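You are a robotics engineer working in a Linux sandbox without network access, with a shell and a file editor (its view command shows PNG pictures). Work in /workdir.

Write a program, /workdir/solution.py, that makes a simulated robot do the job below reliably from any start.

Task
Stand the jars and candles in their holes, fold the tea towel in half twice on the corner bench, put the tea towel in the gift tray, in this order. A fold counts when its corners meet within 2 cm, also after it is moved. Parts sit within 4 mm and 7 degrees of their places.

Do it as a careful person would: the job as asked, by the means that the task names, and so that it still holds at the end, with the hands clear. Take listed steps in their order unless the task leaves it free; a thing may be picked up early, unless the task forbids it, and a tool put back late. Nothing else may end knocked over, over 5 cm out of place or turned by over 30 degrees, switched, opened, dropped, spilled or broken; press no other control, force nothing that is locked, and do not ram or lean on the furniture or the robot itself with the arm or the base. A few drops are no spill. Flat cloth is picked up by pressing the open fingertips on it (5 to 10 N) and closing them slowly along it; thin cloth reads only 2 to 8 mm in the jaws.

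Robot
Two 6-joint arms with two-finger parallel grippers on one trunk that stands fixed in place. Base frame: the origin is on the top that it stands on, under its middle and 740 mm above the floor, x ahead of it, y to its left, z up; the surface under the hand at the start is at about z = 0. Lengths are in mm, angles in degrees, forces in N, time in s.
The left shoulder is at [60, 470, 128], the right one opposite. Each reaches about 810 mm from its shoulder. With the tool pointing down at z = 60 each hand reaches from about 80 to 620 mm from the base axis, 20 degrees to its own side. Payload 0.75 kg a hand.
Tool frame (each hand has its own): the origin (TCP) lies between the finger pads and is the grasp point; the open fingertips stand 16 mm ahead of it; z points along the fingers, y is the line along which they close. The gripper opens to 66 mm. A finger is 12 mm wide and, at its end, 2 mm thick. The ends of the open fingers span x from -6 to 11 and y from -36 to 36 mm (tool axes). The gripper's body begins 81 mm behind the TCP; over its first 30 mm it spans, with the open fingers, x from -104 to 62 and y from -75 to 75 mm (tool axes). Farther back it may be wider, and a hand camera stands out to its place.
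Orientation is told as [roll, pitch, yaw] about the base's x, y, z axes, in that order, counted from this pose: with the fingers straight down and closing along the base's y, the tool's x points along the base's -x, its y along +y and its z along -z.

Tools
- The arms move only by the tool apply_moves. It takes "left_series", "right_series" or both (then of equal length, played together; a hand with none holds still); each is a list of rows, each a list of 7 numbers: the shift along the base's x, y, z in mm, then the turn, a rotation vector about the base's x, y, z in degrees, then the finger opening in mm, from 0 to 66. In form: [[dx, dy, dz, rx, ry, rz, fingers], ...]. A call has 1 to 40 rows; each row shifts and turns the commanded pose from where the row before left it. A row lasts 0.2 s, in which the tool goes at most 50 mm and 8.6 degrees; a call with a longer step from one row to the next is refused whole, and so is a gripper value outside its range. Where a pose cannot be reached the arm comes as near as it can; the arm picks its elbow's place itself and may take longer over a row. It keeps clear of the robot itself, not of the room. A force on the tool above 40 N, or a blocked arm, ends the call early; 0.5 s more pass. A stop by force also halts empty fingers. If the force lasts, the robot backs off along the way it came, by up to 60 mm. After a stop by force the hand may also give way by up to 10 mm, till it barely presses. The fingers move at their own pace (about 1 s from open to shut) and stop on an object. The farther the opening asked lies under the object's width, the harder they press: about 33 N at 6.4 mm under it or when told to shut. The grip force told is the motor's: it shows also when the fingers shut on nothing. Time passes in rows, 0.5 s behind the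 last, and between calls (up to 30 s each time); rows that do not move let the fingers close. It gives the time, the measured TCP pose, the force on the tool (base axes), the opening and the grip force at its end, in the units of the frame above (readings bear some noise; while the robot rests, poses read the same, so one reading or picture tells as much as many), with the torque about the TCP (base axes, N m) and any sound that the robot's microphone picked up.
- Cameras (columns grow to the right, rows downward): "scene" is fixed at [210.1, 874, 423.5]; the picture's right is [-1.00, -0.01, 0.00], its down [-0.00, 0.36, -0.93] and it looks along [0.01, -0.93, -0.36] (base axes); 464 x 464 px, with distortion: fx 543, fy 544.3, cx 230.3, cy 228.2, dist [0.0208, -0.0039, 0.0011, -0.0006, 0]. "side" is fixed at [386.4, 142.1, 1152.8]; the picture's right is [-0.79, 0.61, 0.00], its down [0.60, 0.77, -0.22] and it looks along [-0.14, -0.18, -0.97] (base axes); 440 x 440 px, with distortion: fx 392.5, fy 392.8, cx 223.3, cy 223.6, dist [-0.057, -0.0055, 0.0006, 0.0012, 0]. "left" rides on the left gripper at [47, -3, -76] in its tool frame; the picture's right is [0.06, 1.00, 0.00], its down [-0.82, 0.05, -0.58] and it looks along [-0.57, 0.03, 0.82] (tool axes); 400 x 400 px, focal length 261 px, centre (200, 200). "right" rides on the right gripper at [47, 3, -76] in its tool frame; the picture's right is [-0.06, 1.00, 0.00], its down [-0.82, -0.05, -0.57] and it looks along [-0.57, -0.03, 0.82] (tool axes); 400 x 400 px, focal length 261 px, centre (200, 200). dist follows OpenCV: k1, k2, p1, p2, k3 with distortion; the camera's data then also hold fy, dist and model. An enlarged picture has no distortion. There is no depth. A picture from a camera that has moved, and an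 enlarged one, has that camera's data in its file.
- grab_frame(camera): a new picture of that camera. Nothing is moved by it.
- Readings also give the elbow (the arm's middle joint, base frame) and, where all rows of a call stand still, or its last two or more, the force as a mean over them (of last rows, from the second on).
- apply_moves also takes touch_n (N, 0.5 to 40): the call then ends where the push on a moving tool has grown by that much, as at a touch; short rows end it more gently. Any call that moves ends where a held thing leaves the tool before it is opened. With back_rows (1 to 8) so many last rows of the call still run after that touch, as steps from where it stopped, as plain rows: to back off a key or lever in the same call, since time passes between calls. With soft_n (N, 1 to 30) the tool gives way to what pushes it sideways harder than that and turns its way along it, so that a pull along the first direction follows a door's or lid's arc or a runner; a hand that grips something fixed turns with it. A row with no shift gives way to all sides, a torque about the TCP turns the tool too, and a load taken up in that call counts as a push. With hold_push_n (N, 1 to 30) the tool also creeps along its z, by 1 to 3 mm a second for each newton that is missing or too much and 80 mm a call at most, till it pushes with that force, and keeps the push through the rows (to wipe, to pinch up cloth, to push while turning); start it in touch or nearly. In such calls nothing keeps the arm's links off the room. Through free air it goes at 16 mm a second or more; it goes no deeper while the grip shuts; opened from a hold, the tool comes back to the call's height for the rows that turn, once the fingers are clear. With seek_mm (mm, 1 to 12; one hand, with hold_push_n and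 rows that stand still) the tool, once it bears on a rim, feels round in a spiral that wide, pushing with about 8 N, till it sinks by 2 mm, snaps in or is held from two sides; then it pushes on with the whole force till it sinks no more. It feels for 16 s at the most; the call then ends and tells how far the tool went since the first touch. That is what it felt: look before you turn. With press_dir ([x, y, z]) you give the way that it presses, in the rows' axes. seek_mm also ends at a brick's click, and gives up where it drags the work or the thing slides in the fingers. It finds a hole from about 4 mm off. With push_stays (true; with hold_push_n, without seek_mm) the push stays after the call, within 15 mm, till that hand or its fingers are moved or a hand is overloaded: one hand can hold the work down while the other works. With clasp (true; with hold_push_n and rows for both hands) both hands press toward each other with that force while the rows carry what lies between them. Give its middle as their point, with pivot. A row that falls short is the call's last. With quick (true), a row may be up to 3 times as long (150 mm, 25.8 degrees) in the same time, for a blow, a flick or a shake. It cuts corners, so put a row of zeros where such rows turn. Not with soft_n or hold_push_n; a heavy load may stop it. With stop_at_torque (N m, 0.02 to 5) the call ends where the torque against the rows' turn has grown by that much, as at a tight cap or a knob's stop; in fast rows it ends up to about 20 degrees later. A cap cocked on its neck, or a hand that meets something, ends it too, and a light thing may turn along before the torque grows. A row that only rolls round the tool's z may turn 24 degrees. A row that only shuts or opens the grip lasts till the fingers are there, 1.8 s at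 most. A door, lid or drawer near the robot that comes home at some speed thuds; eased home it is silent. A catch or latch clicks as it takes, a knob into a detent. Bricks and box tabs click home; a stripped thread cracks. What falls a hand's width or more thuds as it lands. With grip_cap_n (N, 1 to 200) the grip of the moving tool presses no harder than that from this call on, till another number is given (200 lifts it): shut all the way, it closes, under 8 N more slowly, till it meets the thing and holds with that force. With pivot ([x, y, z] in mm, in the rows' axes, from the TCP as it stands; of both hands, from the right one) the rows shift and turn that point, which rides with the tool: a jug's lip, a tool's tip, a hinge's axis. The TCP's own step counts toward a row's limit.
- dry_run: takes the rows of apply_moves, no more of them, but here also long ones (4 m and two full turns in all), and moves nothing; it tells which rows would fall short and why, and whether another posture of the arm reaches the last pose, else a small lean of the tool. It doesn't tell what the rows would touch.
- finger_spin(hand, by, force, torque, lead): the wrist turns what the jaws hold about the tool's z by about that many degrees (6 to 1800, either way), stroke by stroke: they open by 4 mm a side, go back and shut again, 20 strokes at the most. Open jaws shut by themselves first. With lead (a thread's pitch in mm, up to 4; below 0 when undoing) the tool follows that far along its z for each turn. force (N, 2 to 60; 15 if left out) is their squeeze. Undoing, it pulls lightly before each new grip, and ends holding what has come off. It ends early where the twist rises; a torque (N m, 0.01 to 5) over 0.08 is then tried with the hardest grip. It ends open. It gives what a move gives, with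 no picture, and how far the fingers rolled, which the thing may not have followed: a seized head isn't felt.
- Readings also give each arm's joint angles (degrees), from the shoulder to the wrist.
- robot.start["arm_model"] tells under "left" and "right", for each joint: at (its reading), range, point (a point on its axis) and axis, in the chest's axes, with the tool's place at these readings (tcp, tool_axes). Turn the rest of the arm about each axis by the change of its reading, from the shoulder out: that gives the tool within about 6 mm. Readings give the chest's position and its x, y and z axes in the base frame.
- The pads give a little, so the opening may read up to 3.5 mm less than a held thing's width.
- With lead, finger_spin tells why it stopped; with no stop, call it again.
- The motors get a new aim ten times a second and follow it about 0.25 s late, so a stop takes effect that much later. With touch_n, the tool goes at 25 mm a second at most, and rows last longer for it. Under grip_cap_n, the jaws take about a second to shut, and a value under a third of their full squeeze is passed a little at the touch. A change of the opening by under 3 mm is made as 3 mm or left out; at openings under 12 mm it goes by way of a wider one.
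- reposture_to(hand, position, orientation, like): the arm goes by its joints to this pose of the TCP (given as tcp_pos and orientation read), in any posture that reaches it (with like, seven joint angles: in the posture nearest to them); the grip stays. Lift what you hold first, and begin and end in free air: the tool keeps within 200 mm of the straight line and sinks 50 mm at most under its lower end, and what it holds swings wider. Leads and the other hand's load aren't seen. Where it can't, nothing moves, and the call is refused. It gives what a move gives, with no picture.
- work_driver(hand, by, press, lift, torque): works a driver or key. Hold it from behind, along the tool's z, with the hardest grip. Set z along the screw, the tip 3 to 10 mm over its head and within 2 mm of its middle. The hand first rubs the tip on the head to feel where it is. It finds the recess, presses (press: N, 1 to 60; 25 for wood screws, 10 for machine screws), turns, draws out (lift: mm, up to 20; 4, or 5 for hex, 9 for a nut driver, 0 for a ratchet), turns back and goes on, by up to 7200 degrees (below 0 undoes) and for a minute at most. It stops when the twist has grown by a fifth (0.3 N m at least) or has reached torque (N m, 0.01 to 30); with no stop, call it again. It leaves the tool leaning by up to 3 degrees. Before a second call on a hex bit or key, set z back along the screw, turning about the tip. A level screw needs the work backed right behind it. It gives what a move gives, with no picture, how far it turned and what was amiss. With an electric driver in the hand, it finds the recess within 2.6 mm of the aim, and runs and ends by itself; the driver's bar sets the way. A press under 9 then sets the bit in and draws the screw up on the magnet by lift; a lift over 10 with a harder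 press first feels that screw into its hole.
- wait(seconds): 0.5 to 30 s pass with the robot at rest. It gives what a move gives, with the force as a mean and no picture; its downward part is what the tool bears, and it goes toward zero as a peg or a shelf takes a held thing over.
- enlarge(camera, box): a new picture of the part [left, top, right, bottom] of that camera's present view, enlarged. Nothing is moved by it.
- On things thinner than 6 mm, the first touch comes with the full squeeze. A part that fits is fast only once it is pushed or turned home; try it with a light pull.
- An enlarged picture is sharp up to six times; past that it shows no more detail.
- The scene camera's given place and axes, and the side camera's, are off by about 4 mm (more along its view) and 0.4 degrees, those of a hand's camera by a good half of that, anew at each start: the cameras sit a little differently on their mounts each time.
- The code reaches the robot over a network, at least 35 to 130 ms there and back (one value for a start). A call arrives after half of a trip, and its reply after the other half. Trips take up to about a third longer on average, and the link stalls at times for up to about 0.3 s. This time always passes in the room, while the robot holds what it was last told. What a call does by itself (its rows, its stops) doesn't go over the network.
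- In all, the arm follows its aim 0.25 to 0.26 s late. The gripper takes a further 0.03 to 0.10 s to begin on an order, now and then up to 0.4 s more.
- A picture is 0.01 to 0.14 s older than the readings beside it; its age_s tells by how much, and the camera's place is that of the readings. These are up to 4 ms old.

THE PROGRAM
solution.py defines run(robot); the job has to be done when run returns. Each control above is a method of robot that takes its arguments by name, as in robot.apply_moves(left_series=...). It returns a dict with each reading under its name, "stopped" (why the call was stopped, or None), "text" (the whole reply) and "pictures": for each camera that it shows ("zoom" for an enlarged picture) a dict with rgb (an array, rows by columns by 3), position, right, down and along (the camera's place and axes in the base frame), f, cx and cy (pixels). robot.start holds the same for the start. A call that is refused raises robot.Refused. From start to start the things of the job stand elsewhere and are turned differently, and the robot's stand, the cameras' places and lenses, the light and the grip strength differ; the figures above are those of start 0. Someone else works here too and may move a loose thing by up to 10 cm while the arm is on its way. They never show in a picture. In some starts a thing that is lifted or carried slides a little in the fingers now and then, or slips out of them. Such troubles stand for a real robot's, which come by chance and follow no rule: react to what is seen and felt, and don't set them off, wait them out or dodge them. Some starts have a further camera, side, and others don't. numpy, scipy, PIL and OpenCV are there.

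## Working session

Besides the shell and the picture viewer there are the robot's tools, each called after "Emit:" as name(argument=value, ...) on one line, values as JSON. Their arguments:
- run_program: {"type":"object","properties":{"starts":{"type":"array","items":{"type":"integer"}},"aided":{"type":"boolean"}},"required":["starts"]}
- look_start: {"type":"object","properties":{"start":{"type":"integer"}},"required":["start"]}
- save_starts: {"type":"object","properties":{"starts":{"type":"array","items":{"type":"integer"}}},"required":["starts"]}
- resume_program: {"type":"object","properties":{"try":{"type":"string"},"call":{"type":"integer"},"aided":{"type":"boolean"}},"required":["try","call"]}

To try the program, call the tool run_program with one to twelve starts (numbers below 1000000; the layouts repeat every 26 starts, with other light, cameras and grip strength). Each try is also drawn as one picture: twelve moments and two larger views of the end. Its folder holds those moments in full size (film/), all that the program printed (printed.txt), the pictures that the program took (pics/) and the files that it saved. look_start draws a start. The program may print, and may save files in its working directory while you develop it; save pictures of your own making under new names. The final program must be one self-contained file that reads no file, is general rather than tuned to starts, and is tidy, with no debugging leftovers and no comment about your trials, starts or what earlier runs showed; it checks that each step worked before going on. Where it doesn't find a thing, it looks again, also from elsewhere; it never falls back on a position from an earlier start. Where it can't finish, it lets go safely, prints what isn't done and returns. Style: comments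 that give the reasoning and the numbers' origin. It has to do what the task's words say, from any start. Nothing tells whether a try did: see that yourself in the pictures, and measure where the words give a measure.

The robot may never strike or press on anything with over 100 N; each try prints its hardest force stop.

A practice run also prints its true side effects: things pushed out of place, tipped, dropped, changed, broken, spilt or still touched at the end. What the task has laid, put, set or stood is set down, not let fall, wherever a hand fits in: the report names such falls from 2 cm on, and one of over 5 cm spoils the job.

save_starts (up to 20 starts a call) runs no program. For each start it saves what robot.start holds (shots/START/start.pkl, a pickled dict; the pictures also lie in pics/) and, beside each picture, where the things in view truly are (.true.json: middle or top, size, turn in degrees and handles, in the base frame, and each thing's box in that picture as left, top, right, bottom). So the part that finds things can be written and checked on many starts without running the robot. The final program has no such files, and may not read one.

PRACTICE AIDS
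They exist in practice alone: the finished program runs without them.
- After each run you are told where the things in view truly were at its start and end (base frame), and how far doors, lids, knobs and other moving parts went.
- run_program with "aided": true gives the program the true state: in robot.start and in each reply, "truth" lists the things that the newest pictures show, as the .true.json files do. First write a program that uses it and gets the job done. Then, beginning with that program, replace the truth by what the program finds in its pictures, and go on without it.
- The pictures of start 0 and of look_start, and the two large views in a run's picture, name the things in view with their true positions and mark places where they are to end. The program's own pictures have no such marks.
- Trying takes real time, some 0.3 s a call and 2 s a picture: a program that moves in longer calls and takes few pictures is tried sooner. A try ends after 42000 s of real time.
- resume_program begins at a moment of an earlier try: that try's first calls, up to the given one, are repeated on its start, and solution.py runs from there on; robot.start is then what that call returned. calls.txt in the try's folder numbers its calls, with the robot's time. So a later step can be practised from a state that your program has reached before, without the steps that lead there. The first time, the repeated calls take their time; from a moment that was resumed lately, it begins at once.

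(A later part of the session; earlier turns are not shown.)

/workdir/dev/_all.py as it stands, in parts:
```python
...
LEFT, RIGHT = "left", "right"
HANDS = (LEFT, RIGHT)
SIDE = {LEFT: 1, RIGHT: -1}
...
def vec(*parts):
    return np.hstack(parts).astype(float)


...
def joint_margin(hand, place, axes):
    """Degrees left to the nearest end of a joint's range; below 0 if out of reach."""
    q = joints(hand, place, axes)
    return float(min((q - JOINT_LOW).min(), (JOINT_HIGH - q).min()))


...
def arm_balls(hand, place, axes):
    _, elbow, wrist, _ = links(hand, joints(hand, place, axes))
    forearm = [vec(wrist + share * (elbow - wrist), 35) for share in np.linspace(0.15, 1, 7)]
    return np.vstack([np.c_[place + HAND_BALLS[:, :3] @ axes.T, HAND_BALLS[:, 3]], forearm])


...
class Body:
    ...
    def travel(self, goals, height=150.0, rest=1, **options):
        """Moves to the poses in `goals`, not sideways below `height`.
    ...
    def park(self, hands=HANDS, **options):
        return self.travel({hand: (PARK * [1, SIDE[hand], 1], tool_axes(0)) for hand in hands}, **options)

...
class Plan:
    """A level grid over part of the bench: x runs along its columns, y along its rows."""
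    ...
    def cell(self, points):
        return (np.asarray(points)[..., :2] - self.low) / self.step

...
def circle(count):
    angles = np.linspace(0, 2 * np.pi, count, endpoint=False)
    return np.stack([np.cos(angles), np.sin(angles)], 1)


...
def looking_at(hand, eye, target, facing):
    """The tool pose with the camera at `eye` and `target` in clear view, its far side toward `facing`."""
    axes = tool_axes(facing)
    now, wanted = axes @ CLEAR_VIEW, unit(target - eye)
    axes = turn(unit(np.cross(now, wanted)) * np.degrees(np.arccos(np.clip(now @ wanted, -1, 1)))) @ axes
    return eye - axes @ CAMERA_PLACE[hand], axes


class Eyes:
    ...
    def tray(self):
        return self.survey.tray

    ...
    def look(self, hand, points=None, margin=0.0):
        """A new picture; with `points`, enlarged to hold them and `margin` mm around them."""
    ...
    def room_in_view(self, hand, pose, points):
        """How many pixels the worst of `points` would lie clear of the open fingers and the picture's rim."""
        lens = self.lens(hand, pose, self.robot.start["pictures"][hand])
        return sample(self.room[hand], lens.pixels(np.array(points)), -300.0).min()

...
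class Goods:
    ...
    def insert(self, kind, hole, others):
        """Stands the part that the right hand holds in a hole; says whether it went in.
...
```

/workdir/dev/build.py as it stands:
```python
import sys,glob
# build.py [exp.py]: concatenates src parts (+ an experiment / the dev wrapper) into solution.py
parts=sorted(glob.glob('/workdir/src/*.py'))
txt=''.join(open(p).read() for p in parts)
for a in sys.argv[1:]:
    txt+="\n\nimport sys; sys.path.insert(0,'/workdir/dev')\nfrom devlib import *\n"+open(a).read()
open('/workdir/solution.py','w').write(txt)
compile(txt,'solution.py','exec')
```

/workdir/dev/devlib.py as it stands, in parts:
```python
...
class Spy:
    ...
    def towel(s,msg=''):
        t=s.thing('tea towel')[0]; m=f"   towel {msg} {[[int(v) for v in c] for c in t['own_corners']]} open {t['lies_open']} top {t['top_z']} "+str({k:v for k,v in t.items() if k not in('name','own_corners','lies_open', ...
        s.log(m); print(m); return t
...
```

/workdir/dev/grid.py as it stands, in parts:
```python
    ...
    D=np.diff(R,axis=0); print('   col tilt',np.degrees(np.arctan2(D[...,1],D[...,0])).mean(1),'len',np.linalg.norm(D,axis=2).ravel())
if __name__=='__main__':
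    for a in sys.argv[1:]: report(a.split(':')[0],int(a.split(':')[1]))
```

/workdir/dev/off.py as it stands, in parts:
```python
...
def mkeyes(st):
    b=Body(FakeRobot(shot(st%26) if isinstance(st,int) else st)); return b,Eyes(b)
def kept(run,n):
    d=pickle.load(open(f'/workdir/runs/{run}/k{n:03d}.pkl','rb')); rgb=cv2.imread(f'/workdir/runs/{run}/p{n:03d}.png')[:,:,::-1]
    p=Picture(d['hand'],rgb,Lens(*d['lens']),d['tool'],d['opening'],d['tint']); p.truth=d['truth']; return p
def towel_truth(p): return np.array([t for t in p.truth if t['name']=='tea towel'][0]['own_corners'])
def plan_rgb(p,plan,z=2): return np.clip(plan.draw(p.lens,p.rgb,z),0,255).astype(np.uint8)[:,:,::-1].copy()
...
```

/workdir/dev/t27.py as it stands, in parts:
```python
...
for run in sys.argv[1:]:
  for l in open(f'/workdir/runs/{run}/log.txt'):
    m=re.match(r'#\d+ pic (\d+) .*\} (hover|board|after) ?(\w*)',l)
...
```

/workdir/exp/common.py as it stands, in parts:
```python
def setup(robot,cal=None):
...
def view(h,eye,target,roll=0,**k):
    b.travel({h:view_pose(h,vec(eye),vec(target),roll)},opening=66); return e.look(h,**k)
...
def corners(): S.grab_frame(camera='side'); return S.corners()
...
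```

View /workdir/viz/a.png

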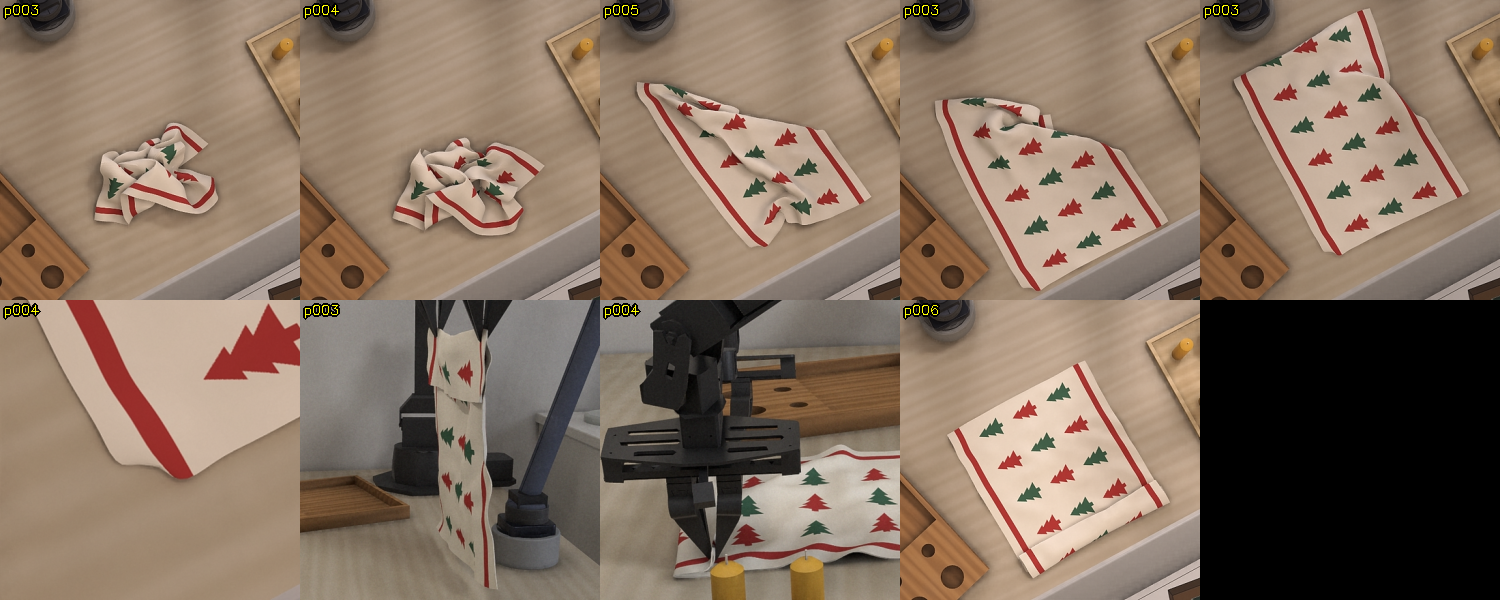

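```bash
cd /workdir; cat > dev/t41.py <<'E'
import sys; sys.path.insert(0,'/workdir/dev')
from off import *
b,e=mkeyes(0)
for y0 in (-30,50,150):
  for h in HANDS:
    best=[]
    pts=[vec(x,y0+y,0) for x in (95,200,310,420,525) for y in (-150,0,150)]
    for z in (380,420,460,500):
      for dy in (0,60,120):
        for x in (250,310,370):
          for f in range(0,360,15):
            eye=vec(x,y0+SIDE[h]*dy,z); p=looking_at(h,eye,vec(310,y0,0),f); m=joint_margin(h,*p)
            if m>2:
                top=(arm_balls(h,*p)[:,2]+arm_balls(h,*p)[:,3]).max()
                best.append((round(e.room_in_view(h,p,pts)),z,dy,x,f,round(m),round(top)))
    for z in (380,420,460,500): print(y0,h,sorted([c for c in best if c[1]==z],reverse=True)[:2])
E
python3 dev/t41.py; python3 -c "
import cv2,sys
sys.path.insert(0,'/workdir/dev')
from off import *
b,e=mkeyes(0)
im=cv2.imread('/workdir/start0/pics/000_left.png'); im[(abs(e.room[LEFT])<1.2)]=255; cv2.imwrite('/workdir/viz/a.png',im)"
```

```text
-30 left [(-32, 380, 0, 250, 90, 15, 520), (-36, 380, 120, 370, 60, 30, 486)]
-30 left [(-18, 420, 120, 250, 165, 28, 540), (-22, 420, 0, 250, 90, 14, 561)]
-30 left [(-10, 460, 120, 250, 165, 31, 582), (-10, 460, 60, 250, 165, 20, 586)]
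-30 left [(0, 500, 120, 250, 180, 15, 630), (-3, 500, 120, 310, 165, 12, 635)]
-30 right [(-29, 380, 120, 310, 90, 3, 545), (-31, 380, 0, 250, 270, 18, 520)]
-30 right [(-19, 420, 120, 250, 195, 17, 540), (-21, 420, 0, 250, 270, 17, 561)]
-30 right [(-11, 460, 120, 250, 195, 19, 582), (-11, 460, 60, 250, 195, 29, 586)]
-30 right [(2, 500, 120, 250, 180, 22, 630), (-2, 500, 120, 250, 300, 22, 626)]
50 left [(-28, 380, 120, 310, 270, 6, 545), (-32, 380, 0, 250, 90, 20, 520)]
50 left [(-18, 420, 120, 250, 165, 13, 540), (-22, 420, 0, 250, 90, 19, 561)]
50 left [(-6, 460, 0, 250, 180, 7, 589), (-10, 460, 120, 250, 165, 16, 582)]
50 left [(0, 500, 120, 250, 180, 23, 630), (-3, 500, 120, 370, 165, 16, 645)]
50 right [(-31, 380, 0, 250, 270, 14, 520), (-36, 380, 60, 250, 270, 19, 505)]
50 right [(-19, 420, 120, 250, 195, 32, 540), (-25, 420, 60, 250, 270, 17, 547)]
50 right [(-11, 460, 120, 250, 195, 35, 582), (-11, 460, 60, 250, 195, 4, 586)]
50 right [(-2, 500, 120, 250, 300, 20, 626), (-4, 500, 120, 250, 195, 22, 624)]
150 left [(-20, 380, 120, 370, 270, 5, 543), (-28, 380, 120, 310, 270, 14, 545)]
150 left [(-21, 420, 120, 310, 270, 5, 583), (-22, 420, 0, 250, 90, 17, 561)]
150 left [(-6, 460, 0, 250, 180, 20, 589), (-10, 460, 60, 250, 165, 10, 586)]
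150 left [(0, 500, 120, 250, 180, 7, 630), (-1, 500, 0, 250, 165, 17, 630)]
150 right [(-36, 380, 60, 250, 270, 12, 505), (-40, 380, 120, 250, 270, 19, 489)]
150 right [(-19, 420, 120, 250, 195, 14, 540), (-28, 420, 120, 250, 270, 16, 532)]
150 right [(-21, 460, 120, 250, 270, 14, 575), (-42, 460, 120, 250, 285, 10, 579)]
150 right []
```

View /workdir/viz/a.png

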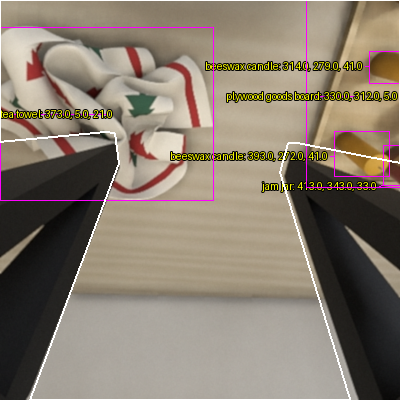

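```bash
cd /workdir; cat > dev/t41.py <<'E'
import sys; sys.path.insert(0,'/workdir/dev')
from off import *
b,e=mkeyes(0)
for y0 in (-30,50,150):
  for h in HANDS:
    best=[]
    pts=[vec(x,y0+SIDE[h]*y,0) for x in (85,150,200,250,310,370,420,480,535) for y in (-20,70,165)]
    for z in (340,380,420):
      for dy in (110,160):
        for x in (250,310,370):
          for f in range(0,360,15):
           for tx,ty in ((310,70),(310,0),(310,140),(250,70),(370,70)):
            eye=vec(x,y0+SIDE[h]*dy,z); p=looking_at(h,eye,vec(tx,y0+SIDE[h]*ty,0),f); m=joint_margin(h,*p)
            if m>2:
                B=arm_balls(h,*p); top=(B[:,2]+B[:,3]).max(); inner=(SIDE[h]*(B[:,1]-y0)-B[:,3]).min()
                if inner>10: best.append((round(e.room_in_view(h,p,pts)),z,dy,x,f,tx,ty,round(m),round(top),round(inner)))
    for z in (340,380,420): print(y0,h,sorted([c for c in best if c[1]==z],reverse=True)[:2])
E
python3 dev/t41.py
```

```text
-30 left [(8, 340, 160, 250, 165, 370, 70, 19, 469, 71), (8, 340, 110, 250, 165, 370, 70, 30, 461, 26)]
-30 left [(15, 380, 160, 250, 165, 370, 70, 19, 485, 72), (14, 380, 110, 250, 165, 370, 70, 30, 488, 26)]
-30 left [(24, 420, 160, 250, 0, 250, 70, 4, 560, 64), (20, 420, 160, 250, 165, 370, 70, 20, 528, 72)]
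-30 right [(10, 340, 110, 310, 0, 250, 70, 5, 464, 16), (6, 340, 160, 250, 195, 370, 70, 9, 466, 71)]
-30 right [(19, 380, 160, 310, 0, 250, 70, 4, 504, 63), (13, 380, 160, 250, 195, 370, 70, 8, 485, 72)]
-30 right [(23, 420, 160, 250, 0, 250, 70, 6, 560, 64), (19, 420, 160, 250, 195, 370, 70, 10, 528, 72)]
50 left [(11, 340, 110, 310, 0, 250, 70, 6, 464, 16), (8, 340, 160, 250, 165, 370, 70, 5, 462, 71)]
50 left [(20, 380, 160, 310, 0, 250, 70, 4, 504, 63), (15, 380, 160, 250, 165, 370, 70, 5, 485, 72)]
50 left [(24, 420, 160, 250, 0, 250, 70, 6, 560, 64), (20, 420, 160, 250, 165, 370, 70, 6, 528, 72)]
50 right [(6, 340, 160, 250, 195, 370, 70, 23, 467, 71), (6, 340, 110, 250, 195, 370, 70, 34, 456, 26)]
50 right [(13, 380, 160, 250, 195, 370, 70, 23, 485, 72), (13, 380, 110, 250, 195, 370, 70, 34, 488, 26)]
50 right [(19, 420, 160, 250, 195, 370, 70, 24, 528, 72), (19, 420, 110, 250, 195, 370, 70, 35, 531, 27)]
150 left [(11, 340, 110, 310, 0, 250, 70, 6, 464, 16), (6, 340, 160, 310, 15, 250, 70, 11, 461, 77)]
150 left [(13, 380, 110, 250, 0, 250, 70, 9, 521, 17), (12, 380, 160, 370, 165, 370, 70, 6, 515, 73)]
150 left [(24, 420, 160, 250, 0, 250, 70, 2, 560, 64), (18, 420, 160, 370, 165, 370, 70, 7, 556, 73)]
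150 right [(6, 340, 160, 250, 195, 370, 70, 35, 440, 71), (6, 340, 110, 250, 195, 370, 70, 34, 444, 26)]
150 right [(13, 380, 160, 250, 195, 370, 70, 35, 485, 72), (13, 380, 110, 250, 195, 370, 70, 26, 488, 26)]
150 right [(19, 420, 160, 250, 195, 370, 70, 36, 528, 72), (17, 420, 160, 310, 195, 370, 70, 25, 543, 73)]
```

```bash
cd /workdir; cat > exp/g1.py <<'E'
def both_views(x0,y0):
    b.travel({h:looking_at(h,vec(x0-60,y0+SIDE[h]*130,380),vec(x0+60,y0+SIDE[h]*70,0),180-15*SIDE[h]) for h in HANDS},opening=66,height=150)
    return [e.look(h) for h in HANDS]
def run(robot):
    setup(robot); C=corners(); m=C.mean(0); S.tag='both'
    both_views(310,float(np.clip(m[1],-30,150))); S.tag='zoom'
    for h in HANDS: e.look(h,[vec(m[:2],0)],170)
    S.tag='top'; b.park([RIGHT]); view(LEFT,(m[0]-60,m[1]+60,330),(m[0],m[1],0),points=[vec(m[:2],0)],margin=170)
    S.tag='board'; view(LEFT,(330,330,380),(350,290,30)); b.park()
    S.towel(); print(S.clock, e.tray.pose)
E
python3 dev/build.py exp/common.py exp/g1.py
```

```text
(no output)
```

Emit:
run_program(starts=[1,3,5,7,8,10,12,15,16,17,19,24], aided=true)

```text
start 1: the program ran to its end; ended at 69 s after 36 calls; force stops 0; side effects: none; picture: runs/074_start1/film.png
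truly, at the start (base frame, mm): gift tray middle [327.0, -310.0, 12.0], turned 66.0 degrees; jam jar middle [305.0, 277.0, 33.0], turned 35.0 degrees; jam jar middle [393.0, 274.0, 33.0], turned -91.0 degrees; jam jar middle [467.0, 272.0, 33.0], turned -91.0 degrees; beeswax candle middle [318.0, 208.0, 41.0], turned -91.0 degrees; beeswax candle middle [392.0, 206.0, 41.0], turned -91.0 degrees; beeswax candle middle [433.0, 204.0, 41.0], turned 0.0 degrees; tea towel middle [436.0, -23.0, 23.0], its own corners [[453.0, 91.0, 2.0], [379.0, -39.0, 2.0], [410.0, -142.0, 1.0], [511.0, 25.0, 1.0]], 23% lying open; corner bench top [350.0, -72.0, 0.0], turned -90.0 degrees; gift tray top [379.0, -333.0, 6.0], turned 66.0 degrees; plywood goods board middle [393.0, 242.0, 5.0], turned -91.0 degrees; green t-shirt middle [429.0, 460.0, 35.0], its own corners (two of the hem, then the upper outer ends) [[331.0, 438.0, 2.0], [421.0, 425.0, 1.0], [500.0, 389.0, 1.0], [394.0, 558.0, 1.0]], the middle of its top edge [526.0, 499.0, 8.0], 22% lying open
truly, at the end (base frame, mm): gift tray middle [327.0, -310.0, 12.0], turned 66.0 degrees; jam jar middle [305.0, 277.0, 33.0], turned 35.0 degrees; jam jar middle [393.0, 274.0, 33.0], turned -91.0 degrees; jam jar middle [467.0, 272.0, 33.0], turned -91.0 degrees; beeswax candle middle [318.0, 208.0, 41.0], turned -91.0 degrees; beeswax candle middle [392.0, 206.0, 41.0], turned -91.0 degrees; beeswax candle middle [433.0, 204.0, 41.0], turned 0.0 degrees; tea towel middle [436.0, -23.0, 23.0], its own corners [[453.0, 91.0, 2.0], [379.0, -39.0, 2.0], [410.0, -142.0, 1.0], [511.0, 25.0, 1.0]], 23% lying open; corner bench top [350.0, -72.0, 0.0], turned -90.0 degrees; gift tray top [379.0, -333.0, 6.0], turned 66.0 degrees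; plywood goods board middle [393.0, 242.0, 5.0], turned -91.0 degrees; green t-shirt middle [429.0, 460.0, 35.0], its own corners (two of the hem, then the upper outer ends) [[331.0, 438.0, 2.0], [421.0, 425.0, 1.0], [500.0, 389.0, 1.0], [394.0, 558.0, 1.0]], the middle of its top edge [526.0, 499.0, 8.0], 22% lying open
   towel  [[453, 91, 2], [379, -39, 2], [410, -142, 1], [511, 25, 1]] open 0.23 top 75.0 
69.0 [ 331.2 -311.7   66.2]

start 3: the program ran to its end; ended at 70 s after 36 calls; force stops 0; side effects: none; picture: runs/074_start3/film.png
truly, at the start (base frame, mm): gift tray middle [389.0, -252.0, 12.0], turned -177.0 degrees; jam jar middle [246.0, 367.0, 33.0], turned -112.0 degrees; jam jar middle [315.0, 356.0, 33.0], turned -85.0 degrees; jam jar middle [380.0, 349.0, 33.0], turned 136.0 degrees; beeswax candle middle [409.0, 283.0, 41.0], turned -6.0 degrees; beeswax candle middle [296.0, 307.0, 41.0], turned 82.0 degrees; beeswax candle middle [365.0, 292.0, 41.0], turned 23.0 degrees; tea towel middle [388.0, -16.0, 22.0], its own corners [[412.0, 101.0, 2.0], [337.0, -28.0, 1.0], [403.0, -121.0, 7.0], [478.0, 27.0, 1.0]], 24% lying open; corner bench top [300.0, -22.0, 0.0], turned -90.0 degrees; gift tray top [386.0, -195.0, 6.0], turned -177.0 degrees; plywood goods board middle [318.0, 325.0, 5.0], turned -85.0 degrees; green t-shirt middle [378.0, 510.0, 35.0], its own corners (two of the hem, then the upper outer ends) [[281.0, 489.0, 2.0], [371.0, 475.0, 1.0], [450.0, 439.0, 1.0], [344.0, 608.0, 1.0]], the middle of its top edge [476.0, 549.0, 8.0], 22% lying open
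truly, at the end (base frame, mm): gift tray middle [389.0, -252.0, 12.0], turned -177.0 degrees; jam jar middle [246.0, 367.0, 33.0], turned -112.0 degrees; jam jar middle [315.0, 356.0, 33.0], turned -85.0 degrees; jam jar middle [380.0, 349.0, 33.0], turned 136.0 degrees; beeswax candle middle [409.0, 283.0, 41.0], turned -6.0 degrees; beeswax candle middle [296.0, 307.0, 41.0], turned 82.0 degrees; beeswax candle middle [365.0, 292.0, 41.0], turned 23.0 degrees; tea towel middle [388.0, -16.0, 22.0], its own corners [[412.0, 101.0, 2.0], [337.0, -28.0, 1.0], [403.0, -121.0, 7.0], [478.0, 27.0, 1.0]], 24% lying open; corner bench top [300.0, -22.0, 0.0], turned -90.0 degrees; gift tray top [386.0, -195.0, 6.0], turned -177.0 degrees; plywood goods board middle [318.0, 325.0, 5.0], turned -85.0 degrees; green t-shirt middle [378.0, 510.0, 35.0], its own corners (two of the hem, then the upper outer ends) [[281.0, 489.0, 2.0], [371.0, 475.0, 1.0], [450.0, 439.0, 1.0], [344.0, 608.0, 1.0]], the middle of its top edge [476.0, 549.0, 8.0], 22% lying open
   towel  [[412, 101, 2], [337, -28, 1], [403, -121, 7], [478, 27, 1]] open 0.24 top 70.0 
69.8 [ 385.6 -252.5  182.9]

start 5: the program ran to its end; ended at 69 s after 36 calls; force stops 0; side effects: none; picture: runs/074_start5/film.png
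truly, at the start (base frame, mm): gift tray middle [332.0, -246.0, 12.0], turned 50.0 degrees; jam jar middle [248.0, 337.0, 33.0], turned -123.0 degrees; jam jar middle [350.0, 320.0, 33.0], turned 88.0 degrees; jam jar middle [422.0, 322.0, 33.0], turned -49.0 degrees; beeswax candle middle [256.0, 276.0, 41.0], turned -90.0 degrees; beeswax candle middle [337.0, 268.0, 41.0], turned 77.0 degrees; beeswax candle middle [423.0, 258.0, 41.0], turned 64.0 degrees; tea towel middle [371.0, -17.0, 23.0], its own corners [[382.0, 89.0, 2.0], [315.0, -38.0, 1.0], [377.0, -139.0, 25.0], [457.0, 47.0, 1.0]], 22% lying open; corner bench top [300.0, -22.0, 0.0], turned -90.0 degrees; gift tray top [376.0, -283.0, 6.0], turned 50.0 degrees; plywood goods board middle [330.0, 312.0, 5.0], turned -90.0 degrees; green t-shirt middle [379.0, 510.0, 35.0], its own corners (two of the hem, then the upper outer ends) [[281.0, 488.0, 2.0], [371.0, 475.0, 1.0], [450.0, 439.0, 1.0], [344.0, 608.0, 1.0]], the middle of its top edge [476.0, 549.0, 8.0], 22% lying open
truly, at the end (base frame, mm): gift tray middle [332.0, -246.0, 12.0], turned 50.0 degrees; jam jar middle [248.0, 337.0, 33.0], turned -123.0 degrees; jam jar middle [350.0, 320.0, 33.0], turned 88.0 degrees; jam jar middle [422.0, 322.0, 33.0], turned -49.0 degrees; beeswax candle middle [256.0, 276.0, 41.0], turned -90.0 degrees; beeswax candle middle [337.0, 268.0, 41.0], turned 77.0 degrees; beeswax candle middle [423.0, 258.0, 41.0], turned 64.0 degrees; tea towel middle [371.0, -17.0, 23.0], its own corners [[382.0, 89.0, 2.0], [315.0, -38.0, 1.0], [377.0, -139.0, 25.0], [457.0, 47.0, 1.0]], 22% lying open; corner bench top [300.0, -22.0, 0.0], turned -90.0 degrees; gift tray top [376.0, -283.0, 6.0], turned 50.0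 degrees; plywood goods board middle [330.0, 312.0, 5.0], turned -90.0 degrees; green t-shirt middle [379.0, 510.0, 35.0], its own corners (two of the hem, then the upper outer ends) [[281.0, 488.0, 2.0], [371.0, 475.0, 1.0], [450.0, 439.0, 1.0], [344.0, 608.0, 1.0]], the middle of its top edge [476.0, 549.0, 8.0], 22% lying open
   towel  [[382, 89, 2], [315, -38, 1], [377, -139, 25], [457, 47, 1]] open 0.22 top 72.0 
68.6 [ 328.7 -246.3   50.1]

start 7: the program ran to its end; ended at 69 s after 36 calls; force stops 0; side effects: none; picture: runs/074_start7/film.png
truly, at the start (base frame, mm): gift tray middle [410.0, -368.0, 12.0], turned -85.0 degrees; jam jar middle [321.0, 388.0, 33.0], turned -86.0 degrees; jam jar middle [395.0, 393.0, 33.0], turned -86.0 degrees; jam jar middle [456.0, 390.0, 33.0], turned 130.0 degrees; beeswax candle middle [326.0, 320.0, 41.0], turned -86.0 degrees; beeswax candle middle [392.0, 311.0, 41.0], turned -76.0 degrees; beeswax candle middle [473.0, 330.0, 41.0], turned -86.0 degrees; tea towel middle [447.0, 113.0, 21.0], its own corners [[483.0, 220.0, 1.0], [398.0, 104.0, 1.0], [431.0, -8.0, 1.0], [537.0, 188.0, 2.0]], 19% lying open; corner bench top [350.0, 28.0, 0.0], turned -90.0 degrees; gift tray top [353.0, -373.0, 6.0], turned -85.0 degrees; plywood goods board middle [397.0, 361.0, 5.0], turned -86.0 degrees; green t-shirt middle [428.0, 560.0, 35.0], its own corners (two of the hem, then the upper outer ends) [[331.0, 539.0, 2.0], [421.0, 525.0, 1.0], [500.0, 489.0, 1.0], [394.0, 658.0, 1.0]], the middle of its top edge [526.0, 599.0, 8.0], 22% lying open
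truly, at the end (base frame, mm): gift tray middle [410.0, -368.0, 12.0], turned -85.0 degrees; jam jar middle [321.0, 388.0, 33.0], turned -86.0 degrees; jam jar middle [395.0, 393.0, 33.0], turned -86.0 degrees; jam jar middle [456.0, 390.0, 33.0], turned 130.0 degrees; beeswax candle middle [326.0, 320.0, 41.0], turned -86.0 degrees; beeswax candle middle [392.0, 311.0, 41.0], turned -76.0 degrees; beeswax candle middle [473.0, 330.0, 41.0], turned -86.0 degrees; tea towel middle [447.0, 113.0, 21.0], its own corners [[483.0, 220.0, 1.0], [398.0, 104.0, 1.0], [431.0, -8.0, 1.0], [537.0, 188.0, 2.0]], 19% lying open; corner bench top [350.0, 28.0, 0.0], turned -90.0 degrees; gift tray top [353.0, -373.0, 6.0], turned -85.0 degrees; plywood goods board middle [397.0, 361.0, 5.0], turned -86.0 degrees; green t-shirt middle [428.0, 560.0, 35.0], its own corners (two of the hem, then the upper outer ends) [[331.0, 539.0, 2.0], [421.0, 525.0, 1.0], [500.0, 489.0, 1.0], [394.0, 658.0, 1.0]], the middle of its top edge [526.0, 599.0, 8.0], 22% lying open
   towel  [[483, 220, 1], [398, 104, 1], [431, -8, 1], [537, 188, 2]] open 0.19 top 74.0 
68.8 [ 410.6 -372.7  275.3]

start 8: the program ran to its end; ended at 71 s after 36 calls; force stops 0; side effects: none; picture: runs/074_start8/film.png
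truly, at the start (base frame, mm): gift tray middle [347.0, -313.0, 12.0], turned -115.0 degrees; jam jar middle [333.0, 283.0, 33.0], turned 133.0 degrees; jam jar middle [399.0, 300.0, 33.0], turned 72.0 degrees; jam jar middle [453.0, 287.0, 33.0], turned -94.0 degrees; beeswax candle middle [323.0, 224.0, 41.0], turned 0.0 degrees; beeswax candle middle [390.0, 210.0, 41.0], turned -2.0 degrees; beeswax candle middle [473.0, 209.0, 41.0], turned 144.0 degrees; tea towel middle [447.0, -21.0, 21.0], its own corners [[468.0, 96.0, 1.0], [390.0, -26.0, 1.0], [424.0, -153.0, 1.0], [524.0, 47.0, 1.0]], 25% lying open; corner bench top [350.0, -72.0, 0.0], turned -90.0 degrees; gift tray top [295.0, -288.0, 6.0], turned -115.0 degrees; plywood goods board middle [378.0, 259.0, 5.0], turned -94.0 degrees; green t-shirt middle [429.0, 460.0, 35.0], its own corners (two of the hem, then the upper outer ends) [[331.0, 438.0, 2.0], [421.0, 425.0, 1.0], [500.0, 389.0, 1.0], [394.0, 558.0, 1.0]], the middle of its top edge [526.0, 499.0, 8.0], 22% lying open
truly, at the end (base frame, mm): gift tray middle [347.0, -313.0, 12.0], turned -115.0 degrees; jam jar middle [333.0, 283.0, 33.0], turned 133.0 degrees; jam jar middle [399.0, 300.0, 33.0], turned 72.0 degrees; jam jar middle [453.0, 287.0, 33.0], turned -94.0 degrees; beeswax candle middle [323.0, 224.0, 41.0], turned 0.0 degrees; beeswax candle middle [390.0, 210.0, 41.0], turned -2.0 degrees; beeswax candle middle [473.0, 209.0, 41.0], turned 144.0 degrees; tea towel middle [447.0, -21.0, 21.0], its own corners [[468.0, 96.0, 1.0], [390.0, -26.0, 1.0], [424.0, -153.0, 1.0], [524.0, 47.0, 1.0]], 25% lying open; corner bench top [350.0, -72.0, 0.0], turned -90.0 degrees; gift tray top [295.0, -288.0, 6.0], turned -115.0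 degrees; plywood goods board middle [378.0, 259.0, 5.0], turned -94.0 degrees; green t-shirt middle [429.0, 460.0, 35.0], its own corners (two of the hem, then the upper outer ends) [[331.0, 438.0, 2.0], [421.0, 425.0, 1.0], [500.0, 389.0, 1.0], [394.0, 558.0, 1.0]], the middle of its top edge [526.0, 499.0, 8.0], 22% lying open
   towel  [[468, 96, 1], [390, -26, 1], [424, -153, 1], [524, 47, 1]] open 0.25 top 86.0 
71.2 [ 347.3 -310.6  245. ]

start 10: the program ran to its end; ended at 70 s after 36 calls; force stops 0; side effects: none; picture: runs/074_start10/film.png
truly, at the start (base frame, mm): gift tray middle [358.0, -174.0, 12.0], turned 144.0 degrees; jam jar middle [310.0, 367.0, 33.0], turned -83.0 degrees; jam jar middle [384.0, 376.0, 33.0], turned -83.0 degrees; jam jar middle [458.0, 396.0, 33.0], turned 84.0 degrees; beeswax candle middle [355.0, 316.0, 41.0], turned -87.0 degrees; beeswax candle middle [416.0, 328.0, 41.0], turned 104.0 degrees; beeswax candle middle [496.0, 300.0, 41.0], turned 111.0 degrees; tea towel middle [421.0, 91.0, 24.0], its own corners [[440.0, 201.0, 1.0], [372.0, 74.0, 3.0], [413.0, -22.0, 1.0], [511.0, 130.0, 22.0]], 18% lying open; corner bench top [350.0, 28.0, 0.0], turned -90.0 degrees; gift tray top [391.0, -128.0, 6.0], turned 144.0 degrees; plywood goods board middle [388.0, 344.0, 5.0], turned -83.0 degrees
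truly, at the end (base frame, mm): gift tray middle [358.0, -174.0, 12.0], turned 144.0 degrees; jam jar middle [310.0, 367.0, 33.0], turned -83.0 degrees; jam jar middle [384.0, 376.0, 33.0], turned -83.0 degrees; jam jar middle [458.0, 396.0, 33.0], turned 84.0 degrees; beeswax candle middle [355.0, 316.0, 41.0], turned -87.0 degrees; beeswax candle middle [416.0, 328.0, 41.0], turned 104.0 degrees; beeswax candle middle [496.0, 300.0, 41.0], turned 111.0 degrees; tea towel middle [421.0, 91.0, 24.0], its own corners [[440.0, 201.0, 1.0], [372.0, 74.0, 3.0], [413.0, -22.0, 1.0], [511.0, 130.0, 22.0]], 18% lying open; corner bench top [350.0, 28.0, 0.0], turned -90.0 degrees; gift tray top [391.0, -128.0, 6.0], turned 144.0 degrees; plywood goods board middle [388.0, 344.0, 5.0], turned -83.0 degrees; green t-shirt middle [428.0, 560.0, 35.0], its own corners (two of the hem, then the upper outer ends) [[331.0, 539.0, 2.0], [421.0, 525.0, 1.0], [500.0, 489.0, 1.0], [394.0, 658.0, 1.0]], the middle of its top edge [526.0, 599.0, 8.0], 22% lying open
   towel  [[440, 201, 1], [372, 74, 3], [413, -22, 1], [511, 130, 22]] open 0.18 top 69.0 
69.8 [ 356.5 -174.7  144.4]

start 12: the program ran to its end; ended at 69 s after 36 calls; force stops 0; side effects: none; picture: runs/074_start12/film.png
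truly, at the start (base frame, mm): gift tray middle [368.0, -220.0, 12.0], turned 4.0 degrees; jam jar middle [199.0, 399.0, 33.0], turned -120.0 degrees; jam jar middle [280.0, 408.0, 33.0], turned -42.0 degrees; jam jar middle [363.0, 358.0, 33.0], turned -91.0 degrees; beeswax candle middle [222.0, 319.0, 41.0], turned -86.0 degrees; beeswax candle middle [265.0, 330.0, 41.0], turned 173.0 degrees; beeswax candle middle [333.0, 307.0, 41.0], turned 13.0 degrees; tea towel middle [311.0, 30.0, 23.0], its own corners [[326.0, 149.0, 2.0], [259.0, 16.0, 1.0], [331.0, -81.0, 25.0], [404.0, 91.0, 4.0]], 22% lying open; corner bench top [250.0, 28.0, 0.0], turned -90.0 degrees; gift tray top [371.0, -277.0, 6.0], turned 4.0 degrees; plywood goods board middle [294.0, 360.0, 5.0], turned -86.0 degrees; green t-shirt middle [328.0, 560.0, 35.0], its own corners (two of the hem, then the upper outer ends) [[231.0, 538.0, 2.0], [321.0, 525.0, 1.0], [400.0, 489.0, 1.0], [294.0, 658.0, 1.0]], the middle of its top edge [426.0, 599.0, 8.0], 22% lying open
truly, at the end (base frame, mm): gift tray middle [368.0, -220.0, 12.0], turned 4.0 degrees; jam jar middle [199.0, 399.0, 33.0], turned -120.0 degrees; jam jar middle [280.0, 408.0, 33.0], turned -42.0 degrees; jam jar middle [363.0, 358.0, 33.0], turned -91.0 degrees; beeswax candle middle [222.0, 319.0, 41.0], turned -86.0 degrees; beeswax candle middle [265.0, 330.0, 41.0], turned 173.0 degrees; beeswax candle middle [333.0, 307.0, 41.0], turned 13.0 degrees; tea towel middle [311.0, 30.0, 23.0], its own corners [[326.0, 149.0, 2.0], [259.0, 16.0, 1.0], [331.0, -81.0, 25.0], [404.0, 91.0, 4.0]], 22% lying open; corner bench top [250.0, 28.0, 0.0], turned -90.0 degrees; gift tray top [371.0, -277.0, 6.0], turned 4.0 degrees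; plywood goods board middle [294.0, 360.0, 5.0], turned -86.0 degrees; green t-shirt middle [328.0, 560.0, 35.0], its own corners (two of the hem, then the upper outer ends) [[231.0, 538.0, 2.0], [321.0, 525.0, 1.0], [400.0, 489.0, 1.0], [294.0, 658.0, 1.0]], the middle of its top edge [426.0, 599.0, 8.0], 22% lying open
   towel  [[326, 149, 2], [259, 16, 1], [331, -81, 25], [404, 91, 4]] open 0.22 top 75.0 
69.4 [ 365.6 -218.8    3.6]

start 15: the program ran to its end; ended at 69 s after 36 calls; force stops 0; side effects: none; picture: runs/074_start15/film.png
truly, at the start (base frame, mm): gift tray middle [385.0, -463.0, 12.0], turned -112.0 degrees; jam jar middle [306.0, 294.0, 33.0], turned -90.0 degrees; jam jar middle [388.0, 305.0, 33.0], turned 83.0 degrees; jam jar middle [420.0, 224.0, 33.0], turned 87.0 degrees; beeswax candle middle [482.0, 265.0, 41.0], turned -106.0 degrees; beeswax candle middle [368.0, 247.0, 41.0], turned 40.0 degrees; beeswax candle middle [466.0, 350.0, 35.0], turned -143.0 degrees; tea towel middle [417.0, -98.0, 22.0], its own corners [[440.0, 14.0, 2.0], [373.0, -111.0, 1.0], [432.0, -214.0, 1.0], [514.0, -32.0, 1.0]], 22% lying open; corner bench top [350.0, -72.0, 0.0], turned -90.0 degrees; gift tray top [332.0, -441.0, 6.0], turned -112.0 degrees; plywood goods board middle [380.0, 262.0, 5.0], turned -90.0 degrees; green t-shirt middle [429.0, 460.0, 35.0], its own corners (two of the hem, then the upper outer ends) [[331.0, 438.0, 2.0], [421.0, 425.0, 1.0], [500.0, 389.0, 1.0], [394.0, 558.0, 1.0]], the middle of its top edge [526.0, 499.0, 8.0], 22% lying open
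truly, at the end (base frame, mm): gift tray middle [385.0, -463.0, 12.0], turned -112.0 degrees; jam jar middle [306.0, 294.0, 33.0], turned -90.0 degrees; jam jar middle [388.0, 305.0, 33.0], turned 83.0 degrees; jam jar middle [420.0, 224.0, 33.0], turned 87.0 degrees; beeswax candle middle [482.0, 265.0, 41.0], turned -106.0 degrees; beeswax candle middle [368.0, 247.0, 41.0], turned 40.0 degrees; beeswax candle middle [466.0, 350.0, 35.0], turned -143.0 degrees; tea towel middle [417.0, -98.0, 22.0], its own corners [[440.0, 14.0, 2.0], [373.0, -111.0, 1.0], [432.0, -214.0, 1.0], [514.0, -32.0, 1.0]], 22% lying open; corner bench top [350.0, -72.0, 0.0], turned -90.0 degrees; gift tray top [332.0, -441.0, 6.0], turned -112.0 degrees; plywood goods board middle [380.0, 262.0, 5.0], turned -90.0 degrees; green t-shirt middle [429.0, 460.0, 35.0], its own corners (two of the hem, then the upper outer ends) [[331.0, 438.0, 2.0], [421.0, 425.0, 1.0], [500.0, 389.0, 1.0], [394.0, 558.0, 1.0]], the middle of its top edge [526.0, 499.0, 8.0], 22% lying open
   towel  [[440, 14, 2], [373, -111, 1], [432, -214, 1], [514, -32, 1]] open 0.22 top 79.0 
69.4 [ 376.4 -463.3  247.5]

start 16: the program ran to its end; ended at 72 s after 36 calls; force stops 0; side effects: none; picture: runs/074_start16/film.png
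truly, at the start (base frame, mm): gift tray middle [321.0, -162.0, 12.0], turned -94.0 degrees; jam jar middle [277.0, 342.0, 33.0], turned 0.0 degrees; jam jar middle [330.0, 344.0, 33.0], turned -90.0 degrees; jam jar middle [419.0, 352.0, 33.0], turned 56.0 degrees; beeswax candle middle [288.0, 282.0, 41.0], turned -113.0 degrees; beeswax candle middle [347.0, 260.0, 41.0], turned 5.0 degrees; beeswax candle middle [461.0, 228.0, 35.0], turned 69.0 degrees; tea towel middle [380.0, -6.0, 30.0], its own corners [[411.0, 95.0, 2.0], [327.0, -15.0, 1.0], [387.0, -140.0, 25.0], [457.0, 54.0, 1.0]], 22% lying open; corner bench top [300.0, -22.0, 0.0], turned -90.0 degrees; gift tray top [264.0, -158.0, 6.0], turned -94.0 degrees; plywood goods board middle [330.0, 312.0, 5.0], turned -90.0 degrees; green t-shirt middle [379.0, 510.0, 35.0], its own corners (two of the hem, then the upper outer ends) [[281.0, 488.0, 2.0], [371.0, 475.0, 1.0], [450.0, 439.0, 1.0], [344.0, 608.0, 1.0]], the middle of its top edge [476.0, 549.0, 8.0], 22% lying open
truly, at the end (base frame, mm): gift tray middle [321.0, -162.0, 12.0], turned -94.0 degrees; jam jar middle [277.0, 342.0, 33.0], turned 0.0 degrees; jam jar middle [330.0, 344.0, 33.0], turned -90.0 degrees; jam jar middle [419.0, 352.0, 33.0], turned 56.0 degrees; beeswax candle middle [288.0, 282.0, 41.0], turned -113.0 degrees; beeswax candle middle [347.0, 260.0, 41.0], turned 5.0 degrees; beeswax candle middle [461.0, 228.0, 35.0], turned 69.0 degrees; tea towel middle [380.0, -6.0, 30.0], its own corners [[411.0, 95.0, 2.0], [327.0, -15.0, 1.0], [387.0, -140.0, 25.0], [457.0, 54.0, 1.0]], 22% lying open; corner bench top [300.0, -22.0, 0.0], turned -90.0 degrees; gift tray top [264.0, -158.0, 6.0], turned -94.0 degrees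; plywood goods board middle [330.0, 312.0, 5.0], turned -90.0 degrees; green t-shirt middle [379.0, 510.0, 35.0], its own corners (two of the hem, then the upper outer ends) [[281.0, 488.0, 2.0], [371.0, 475.0, 1.0], [450.0, 439.0, 1.0], [344.0, 608.0, 1.0]], the middle of its top edge [476.0, 549.0, 8.0], 22% lying open
   towel  [[411, 95, 2], [327, -15, 1], [387, -140, 25], [457, 54, 1]] open 0.22 top 83.0 
71.7 [ 316.4 -162.3  265.8]

start 17: the program ran to its end; ended at 67 s after 36 calls; force stops 0; side effects: none; picture: runs/074_start17/film.png
truly, at the start (base frame, mm): gift tray middle [362.0, -348.0, 12.0], turned -8.0 degrees; jam jar middle [308.0, 301.0, 33.0], turned -92.0 degrees; jam jar middle [382.0, 298.0, 33.0], turned -92.0 degrees; jam jar middle [456.0, 296.0, 33.0], turned -92.0 degrees; beeswax candle middle [305.0, 233.0, 41.0], turned -92.0 degrees; beeswax candle middle [407.0, 242.0, 41.0], turned -120.0 degrees; beeswax candle middle [475.0, 240.0, 41.0], turned -57.0 degrees; tea towel middle [435.0, -110.0, 24.0], its own corners [[457.0, -2.0, 1.0], [385.0, -119.0, 1.0], [444.0, -226.0, 25.0], [543.0, -23.0, 4.0]], 23% lying open; corner bench top [350.0, -72.0, 0.0], turned -90.0 degrees; gift tray top [355.0, -405.0, 6.0], turned -8.0 degrees; plywood goods board middle [381.0, 267.0, 5.0], turned -92.0 degrees; green t-shirt middle [428.0, 460.0, 35.0], its own corners (two of the hem, then the upper outer ends) [[331.0, 439.0, 2.0], [421.0, 425.0, 1.0], [500.0, 389.0, 1.0], [394.0, 558.0, 1.0]], the middle of its top edge [526.0, 499.0, 8.0], 22% lying open
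truly, at the end (base frame, mm): gift tray middle [362.0, -348.0, 12.0], turned -8.0 degrees; jam jar middle [308.0, 301.0, 33.0], turned -92.0 degrees; jam jar middle [382.0, 298.0, 33.0], turned -92.0 degrees; jam jar middle [456.0, 296.0, 33.0], turned -92.0 degrees; beeswax candle middle [305.0, 233.0, 41.0], turned -92.0 degrees; beeswax candle middle [407.0, 242.0, 41.0], turned -120.0 degrees; beeswax candle middle [475.0, 240.0, 41.0], turned -57.0 degrees; tea towel middle [435.0, -110.0, 24.0], its own corners [[457.0, -2.0, 1.0], [385.0, -119.0, 1.0], [444.0, -226.0, 25.0], [543.0, -23.0, 4.0]], 23% lying open; corner bench top [350.0, -72.0, 0.0], turned -90.0 degrees; gift tray top [355.0, -405.0, 6.0], turned -8.0 degrees; plywood goods board middle [381.0, 267.0, 5.0], turned -92.0 degrees; green t-shirt middle [428.0, 460.0, 35.0], its own corners (two of the hem, then the upper outer ends) [[331.0, 439.0, 2.0], [421.0, 425.0, 1.0], [500.0, 389.0, 1.0], [394.0, 558.0, 1.0]], the middle of its top edge [526.0, 499.0, 8.0], 22% lying open
   towel  [[457, -2, 1], [385, -119, 1], [444, -226, 25], [543, -23, 4]] open 0.23 top 77.0 
66.6 [ 364.4 -346.6  352.2]

start 19: the program ran to its end; ended at 69 s after 36 calls; force stops 0; side effects: none; picture: runs/074_start19/film.png
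truly, at the start (base frame, mm): gift tray middle [347.0, -229.0, 12.0], turned 180.0 degrees; jam jar middle [306.0, 294.0, 33.0], turned -90.0 degrees; jam jar middle [380.0, 294.0, 33.0], turned -90.0 degrees; jam jar middle [464.0, 311.0, 33.0], turned 8.0 degrees; beeswax candle middle [442.0, 234.0, 41.0], turned -165.0 degrees; beeswax candle middle [380.0, 226.0, 41.0], turned -90.0 degrees; beeswax candle middle [362.0, 172.0, 35.0], turned -15.0 degrees; tea towel middle [430.0, 12.0, 24.0], its own corners [[448.0, 119.0, 1.0], [377.0, -6.0, 1.0], [421.0, -116.0, 7.0], [485.0, 68.0, 2.0]], 21% lying open; corner bench top [350.0, -72.0, 0.0], turned -90.0 degrees; gift tray top [347.0, -172.0, 6.0], turned 180.0 degrees; plywood goods board middle [380.0, 262.0, 5.0], turned -90.0 degrees; green t-shirt middle [428.0, 460.0, 35.0], its own corners (two of the hem, then the upper outer ends) [[331.0, 439.0, 2.0], [421.0, 425.0, 1.0], [500.0, 389.0, 1.0], [394.0, 558.0, 1.0]], the middle of its top edge [526.0, 499.0, 8.0], 22% lying open
truly, at the end (base frame, mm): gift tray middle [347.0, -229.0, 12.0], turned 180.0 degrees; jam jar middle [306.0, 294.0, 33.0], turned -90.0 degrees; jam jar middle [380.0, 294.0, 33.0], turned -90.0 degrees; jam jar middle [464.0, 311.0, 33.0], turned 8.0 degrees; beeswax candle middle [442.0, 234.0, 41.0], turned -165.0 degrees; beeswax candle middle [380.0, 226.0, 41.0], turned -90.0 degrees; beeswax candle middle [362.0, 172.0, 35.0], turned -15.0 degrees; tea towel middle [430.0, 12.0, 24.0], its own corners [[448.0, 119.0, 1.0], [377.0, -6.0, 1.0], [421.0, -116.0, 7.0], [485.0, 68.0, 2.0]], 21% lying open; corner bench top [350.0, -72.0, 0.0], turned -90.0 degrees; gift tray top [347.0, -172.0, 6.0], turned 180.0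 degrees; plywood goods board middle [380.0, 262.0, 5.0], turned -90.0 degrees; green t-shirt middle [428.0, 460.0, 35.0], its own corners (two of the hem, then the upper outer ends) [[331.0, 439.0, 2.0], [421.0, 425.0, 1.0], [500.0, 389.0, 1.0], [394.0, 558.0, 1.0]], the middle of its top edge [526.0, 499.0, 8.0], 22% lying open
   towel  [[448, 119, 1], [377, -6, 1], [421, -116, 7], [485, 68, 2]] open 0.21 top 73.0 
68.7 [ 348.1 -228.7  179.5]

start 24: the program ran to its end; ended at 69 s after 36 calls; force stops 0; side effects: none; picture: runs/074_start24/film.png
truly, at the start (base frame, mm): gift tray middle [325.0, -204.0, 12.0], turned -122.0 degrees; jam jar middle [256.0, 344.0, 33.0], turned -90.0 degrees; jam jar middle [366.0, 283.0, 33.0], turned 83.0 degrees; jam jar middle [318.0, 339.0, 33.0], turned 87.0 degrees; beeswax candle middle [253.0, 258.0, 41.0], turned -178.0 degrees; beeswax candle middle [465.0, 238.0, 35.0], turned -145.0 degrees; beeswax candle middle [296.0, 281.0, 41.0], turned -100.0 degrees; tea towel middle [357.0, 26.0, 22.0], its own corners [[370.0, 144.0, 2.0], [300.0, 11.0, 1.0], [355.0, -52.0, 1.0], [417.0, 96.0, 1.0]], 22% lying open; corner bench top [300.0, -22.0, 0.0], turned -90.0 degrees; gift tray top [277.0, -174.0, 6.0], turned -122.0 degrees; plywood goods board middle [330.0, 312.0, 5.0], turned -90.0 degrees; green t-shirt middle [379.0, 510.0, 35.0], its own corners (two of the hem, then the upper outer ends) [[281.0, 488.0, 2.0], [371.0, 475.0, 1.0], [450.0, 439.0, 1.0], [344.0, 608.0, 1.0]], the middle of its top edge [476.0, 549.0, 8.0], 22% lying open
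truly, at the end (base frame, mm): gift tray middle [325.0, -204.0, 12.0], turned -122.0 degrees; jam jar middle [256.0, 344.0, 33.0], turned -90.0 degrees; jam jar middle [366.0, 283.0, 33.0], turned 83.0 degrees; jam jar middle [318.0, 339.0, 33.0], turned 87.0 degrees; beeswax candle middle [253.0, 258.0, 41.0], turned -178.0 degrees; beeswax candle middle [465.0, 238.0, 35.0], turned -145.0 degrees; beeswax candle middle [296.0, 281.0, 41.0], turned -100.0 degrees; tea towel middle [357.0, 26.0, 22.0], its own corners [[370.0, 144.0, 2.0], [300.0, 11.0, 1.0], [355.0, -52.0, 1.0], [417.0, 96.0, 1.0]], 22% lying open; corner bench top [300.0, -22.0, 0.0], turned -90.0 degrees; gift tray top [277.0, -174.0, 6.0], turned -122.0 degrees; plywood goods board middle [330.0, 312.0, 5.0], turned -90.0 degrees; green t-shirt middle [379.0, 510.0, 35.0], its own corners (two of the hem, then the upper outer ends) [[281.0, 488.0, 2.0], [371.0, 475.0, 1.0], [450.0, 439.0, 1.0], [344.0, 608.0, 1.0]], the middle of its top edge [476.0, 549.0, 8.0], 22% lying open
   towel  [[370, 144, 2], [300, 11, 1], [355, -52, 1], [417, 96, 1]] open 0.22 top 74.0 
68.6 [ 323.4 -204.5  238. ]
```

```bash
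cd /workdir; cat > dev/t42.py <<'E'
import sys; sys.path.insert(0,'/workdir/dev')
from off import *
import re
def tagged(run,tag):
    return [int(l.split()[2]) for l in open(f'/workdir/runs/{run}/log.txt') if ' pic ' in l and l.rstrip().endswith(tag) and 'side' not in l]
if __name__=='__main__':
  ims=[]
  for s in (1,3,5,7,8,10,12,15,16,17,19,24):
    run=f'074_start{s}'; n=tagged(run,'top')[0]; p=kept(run,n); C=towel_truth(p); m=C.mean(0)
    plan=Plan(m[:2]-190,m[:2]+190,1.0); im=plan_rgb(p,plan)
    for i,c in enumerate(C): q=plan.cell(c).astype(int); cv2.circle(im,tuple(q.tolist()),3,(255,0,0),1); cv2.putText(im,str(i),tuple((q+4).tolist()),0,.5,(255,0,0),1)
    im=np.ascontiguousarray(im[::-1]); cv2.putText(im,str(s),(4,16),0,.6,(0,255,255),2); ims.append(im[:380,:380])
  cv2.imwrite('/workdir/viz/a.png',np.vstack([np.hstack(ims[i:i+4]) for i in (0,4,8)]))
E
python3 dev/t42.py
```

```text
(no output)
```

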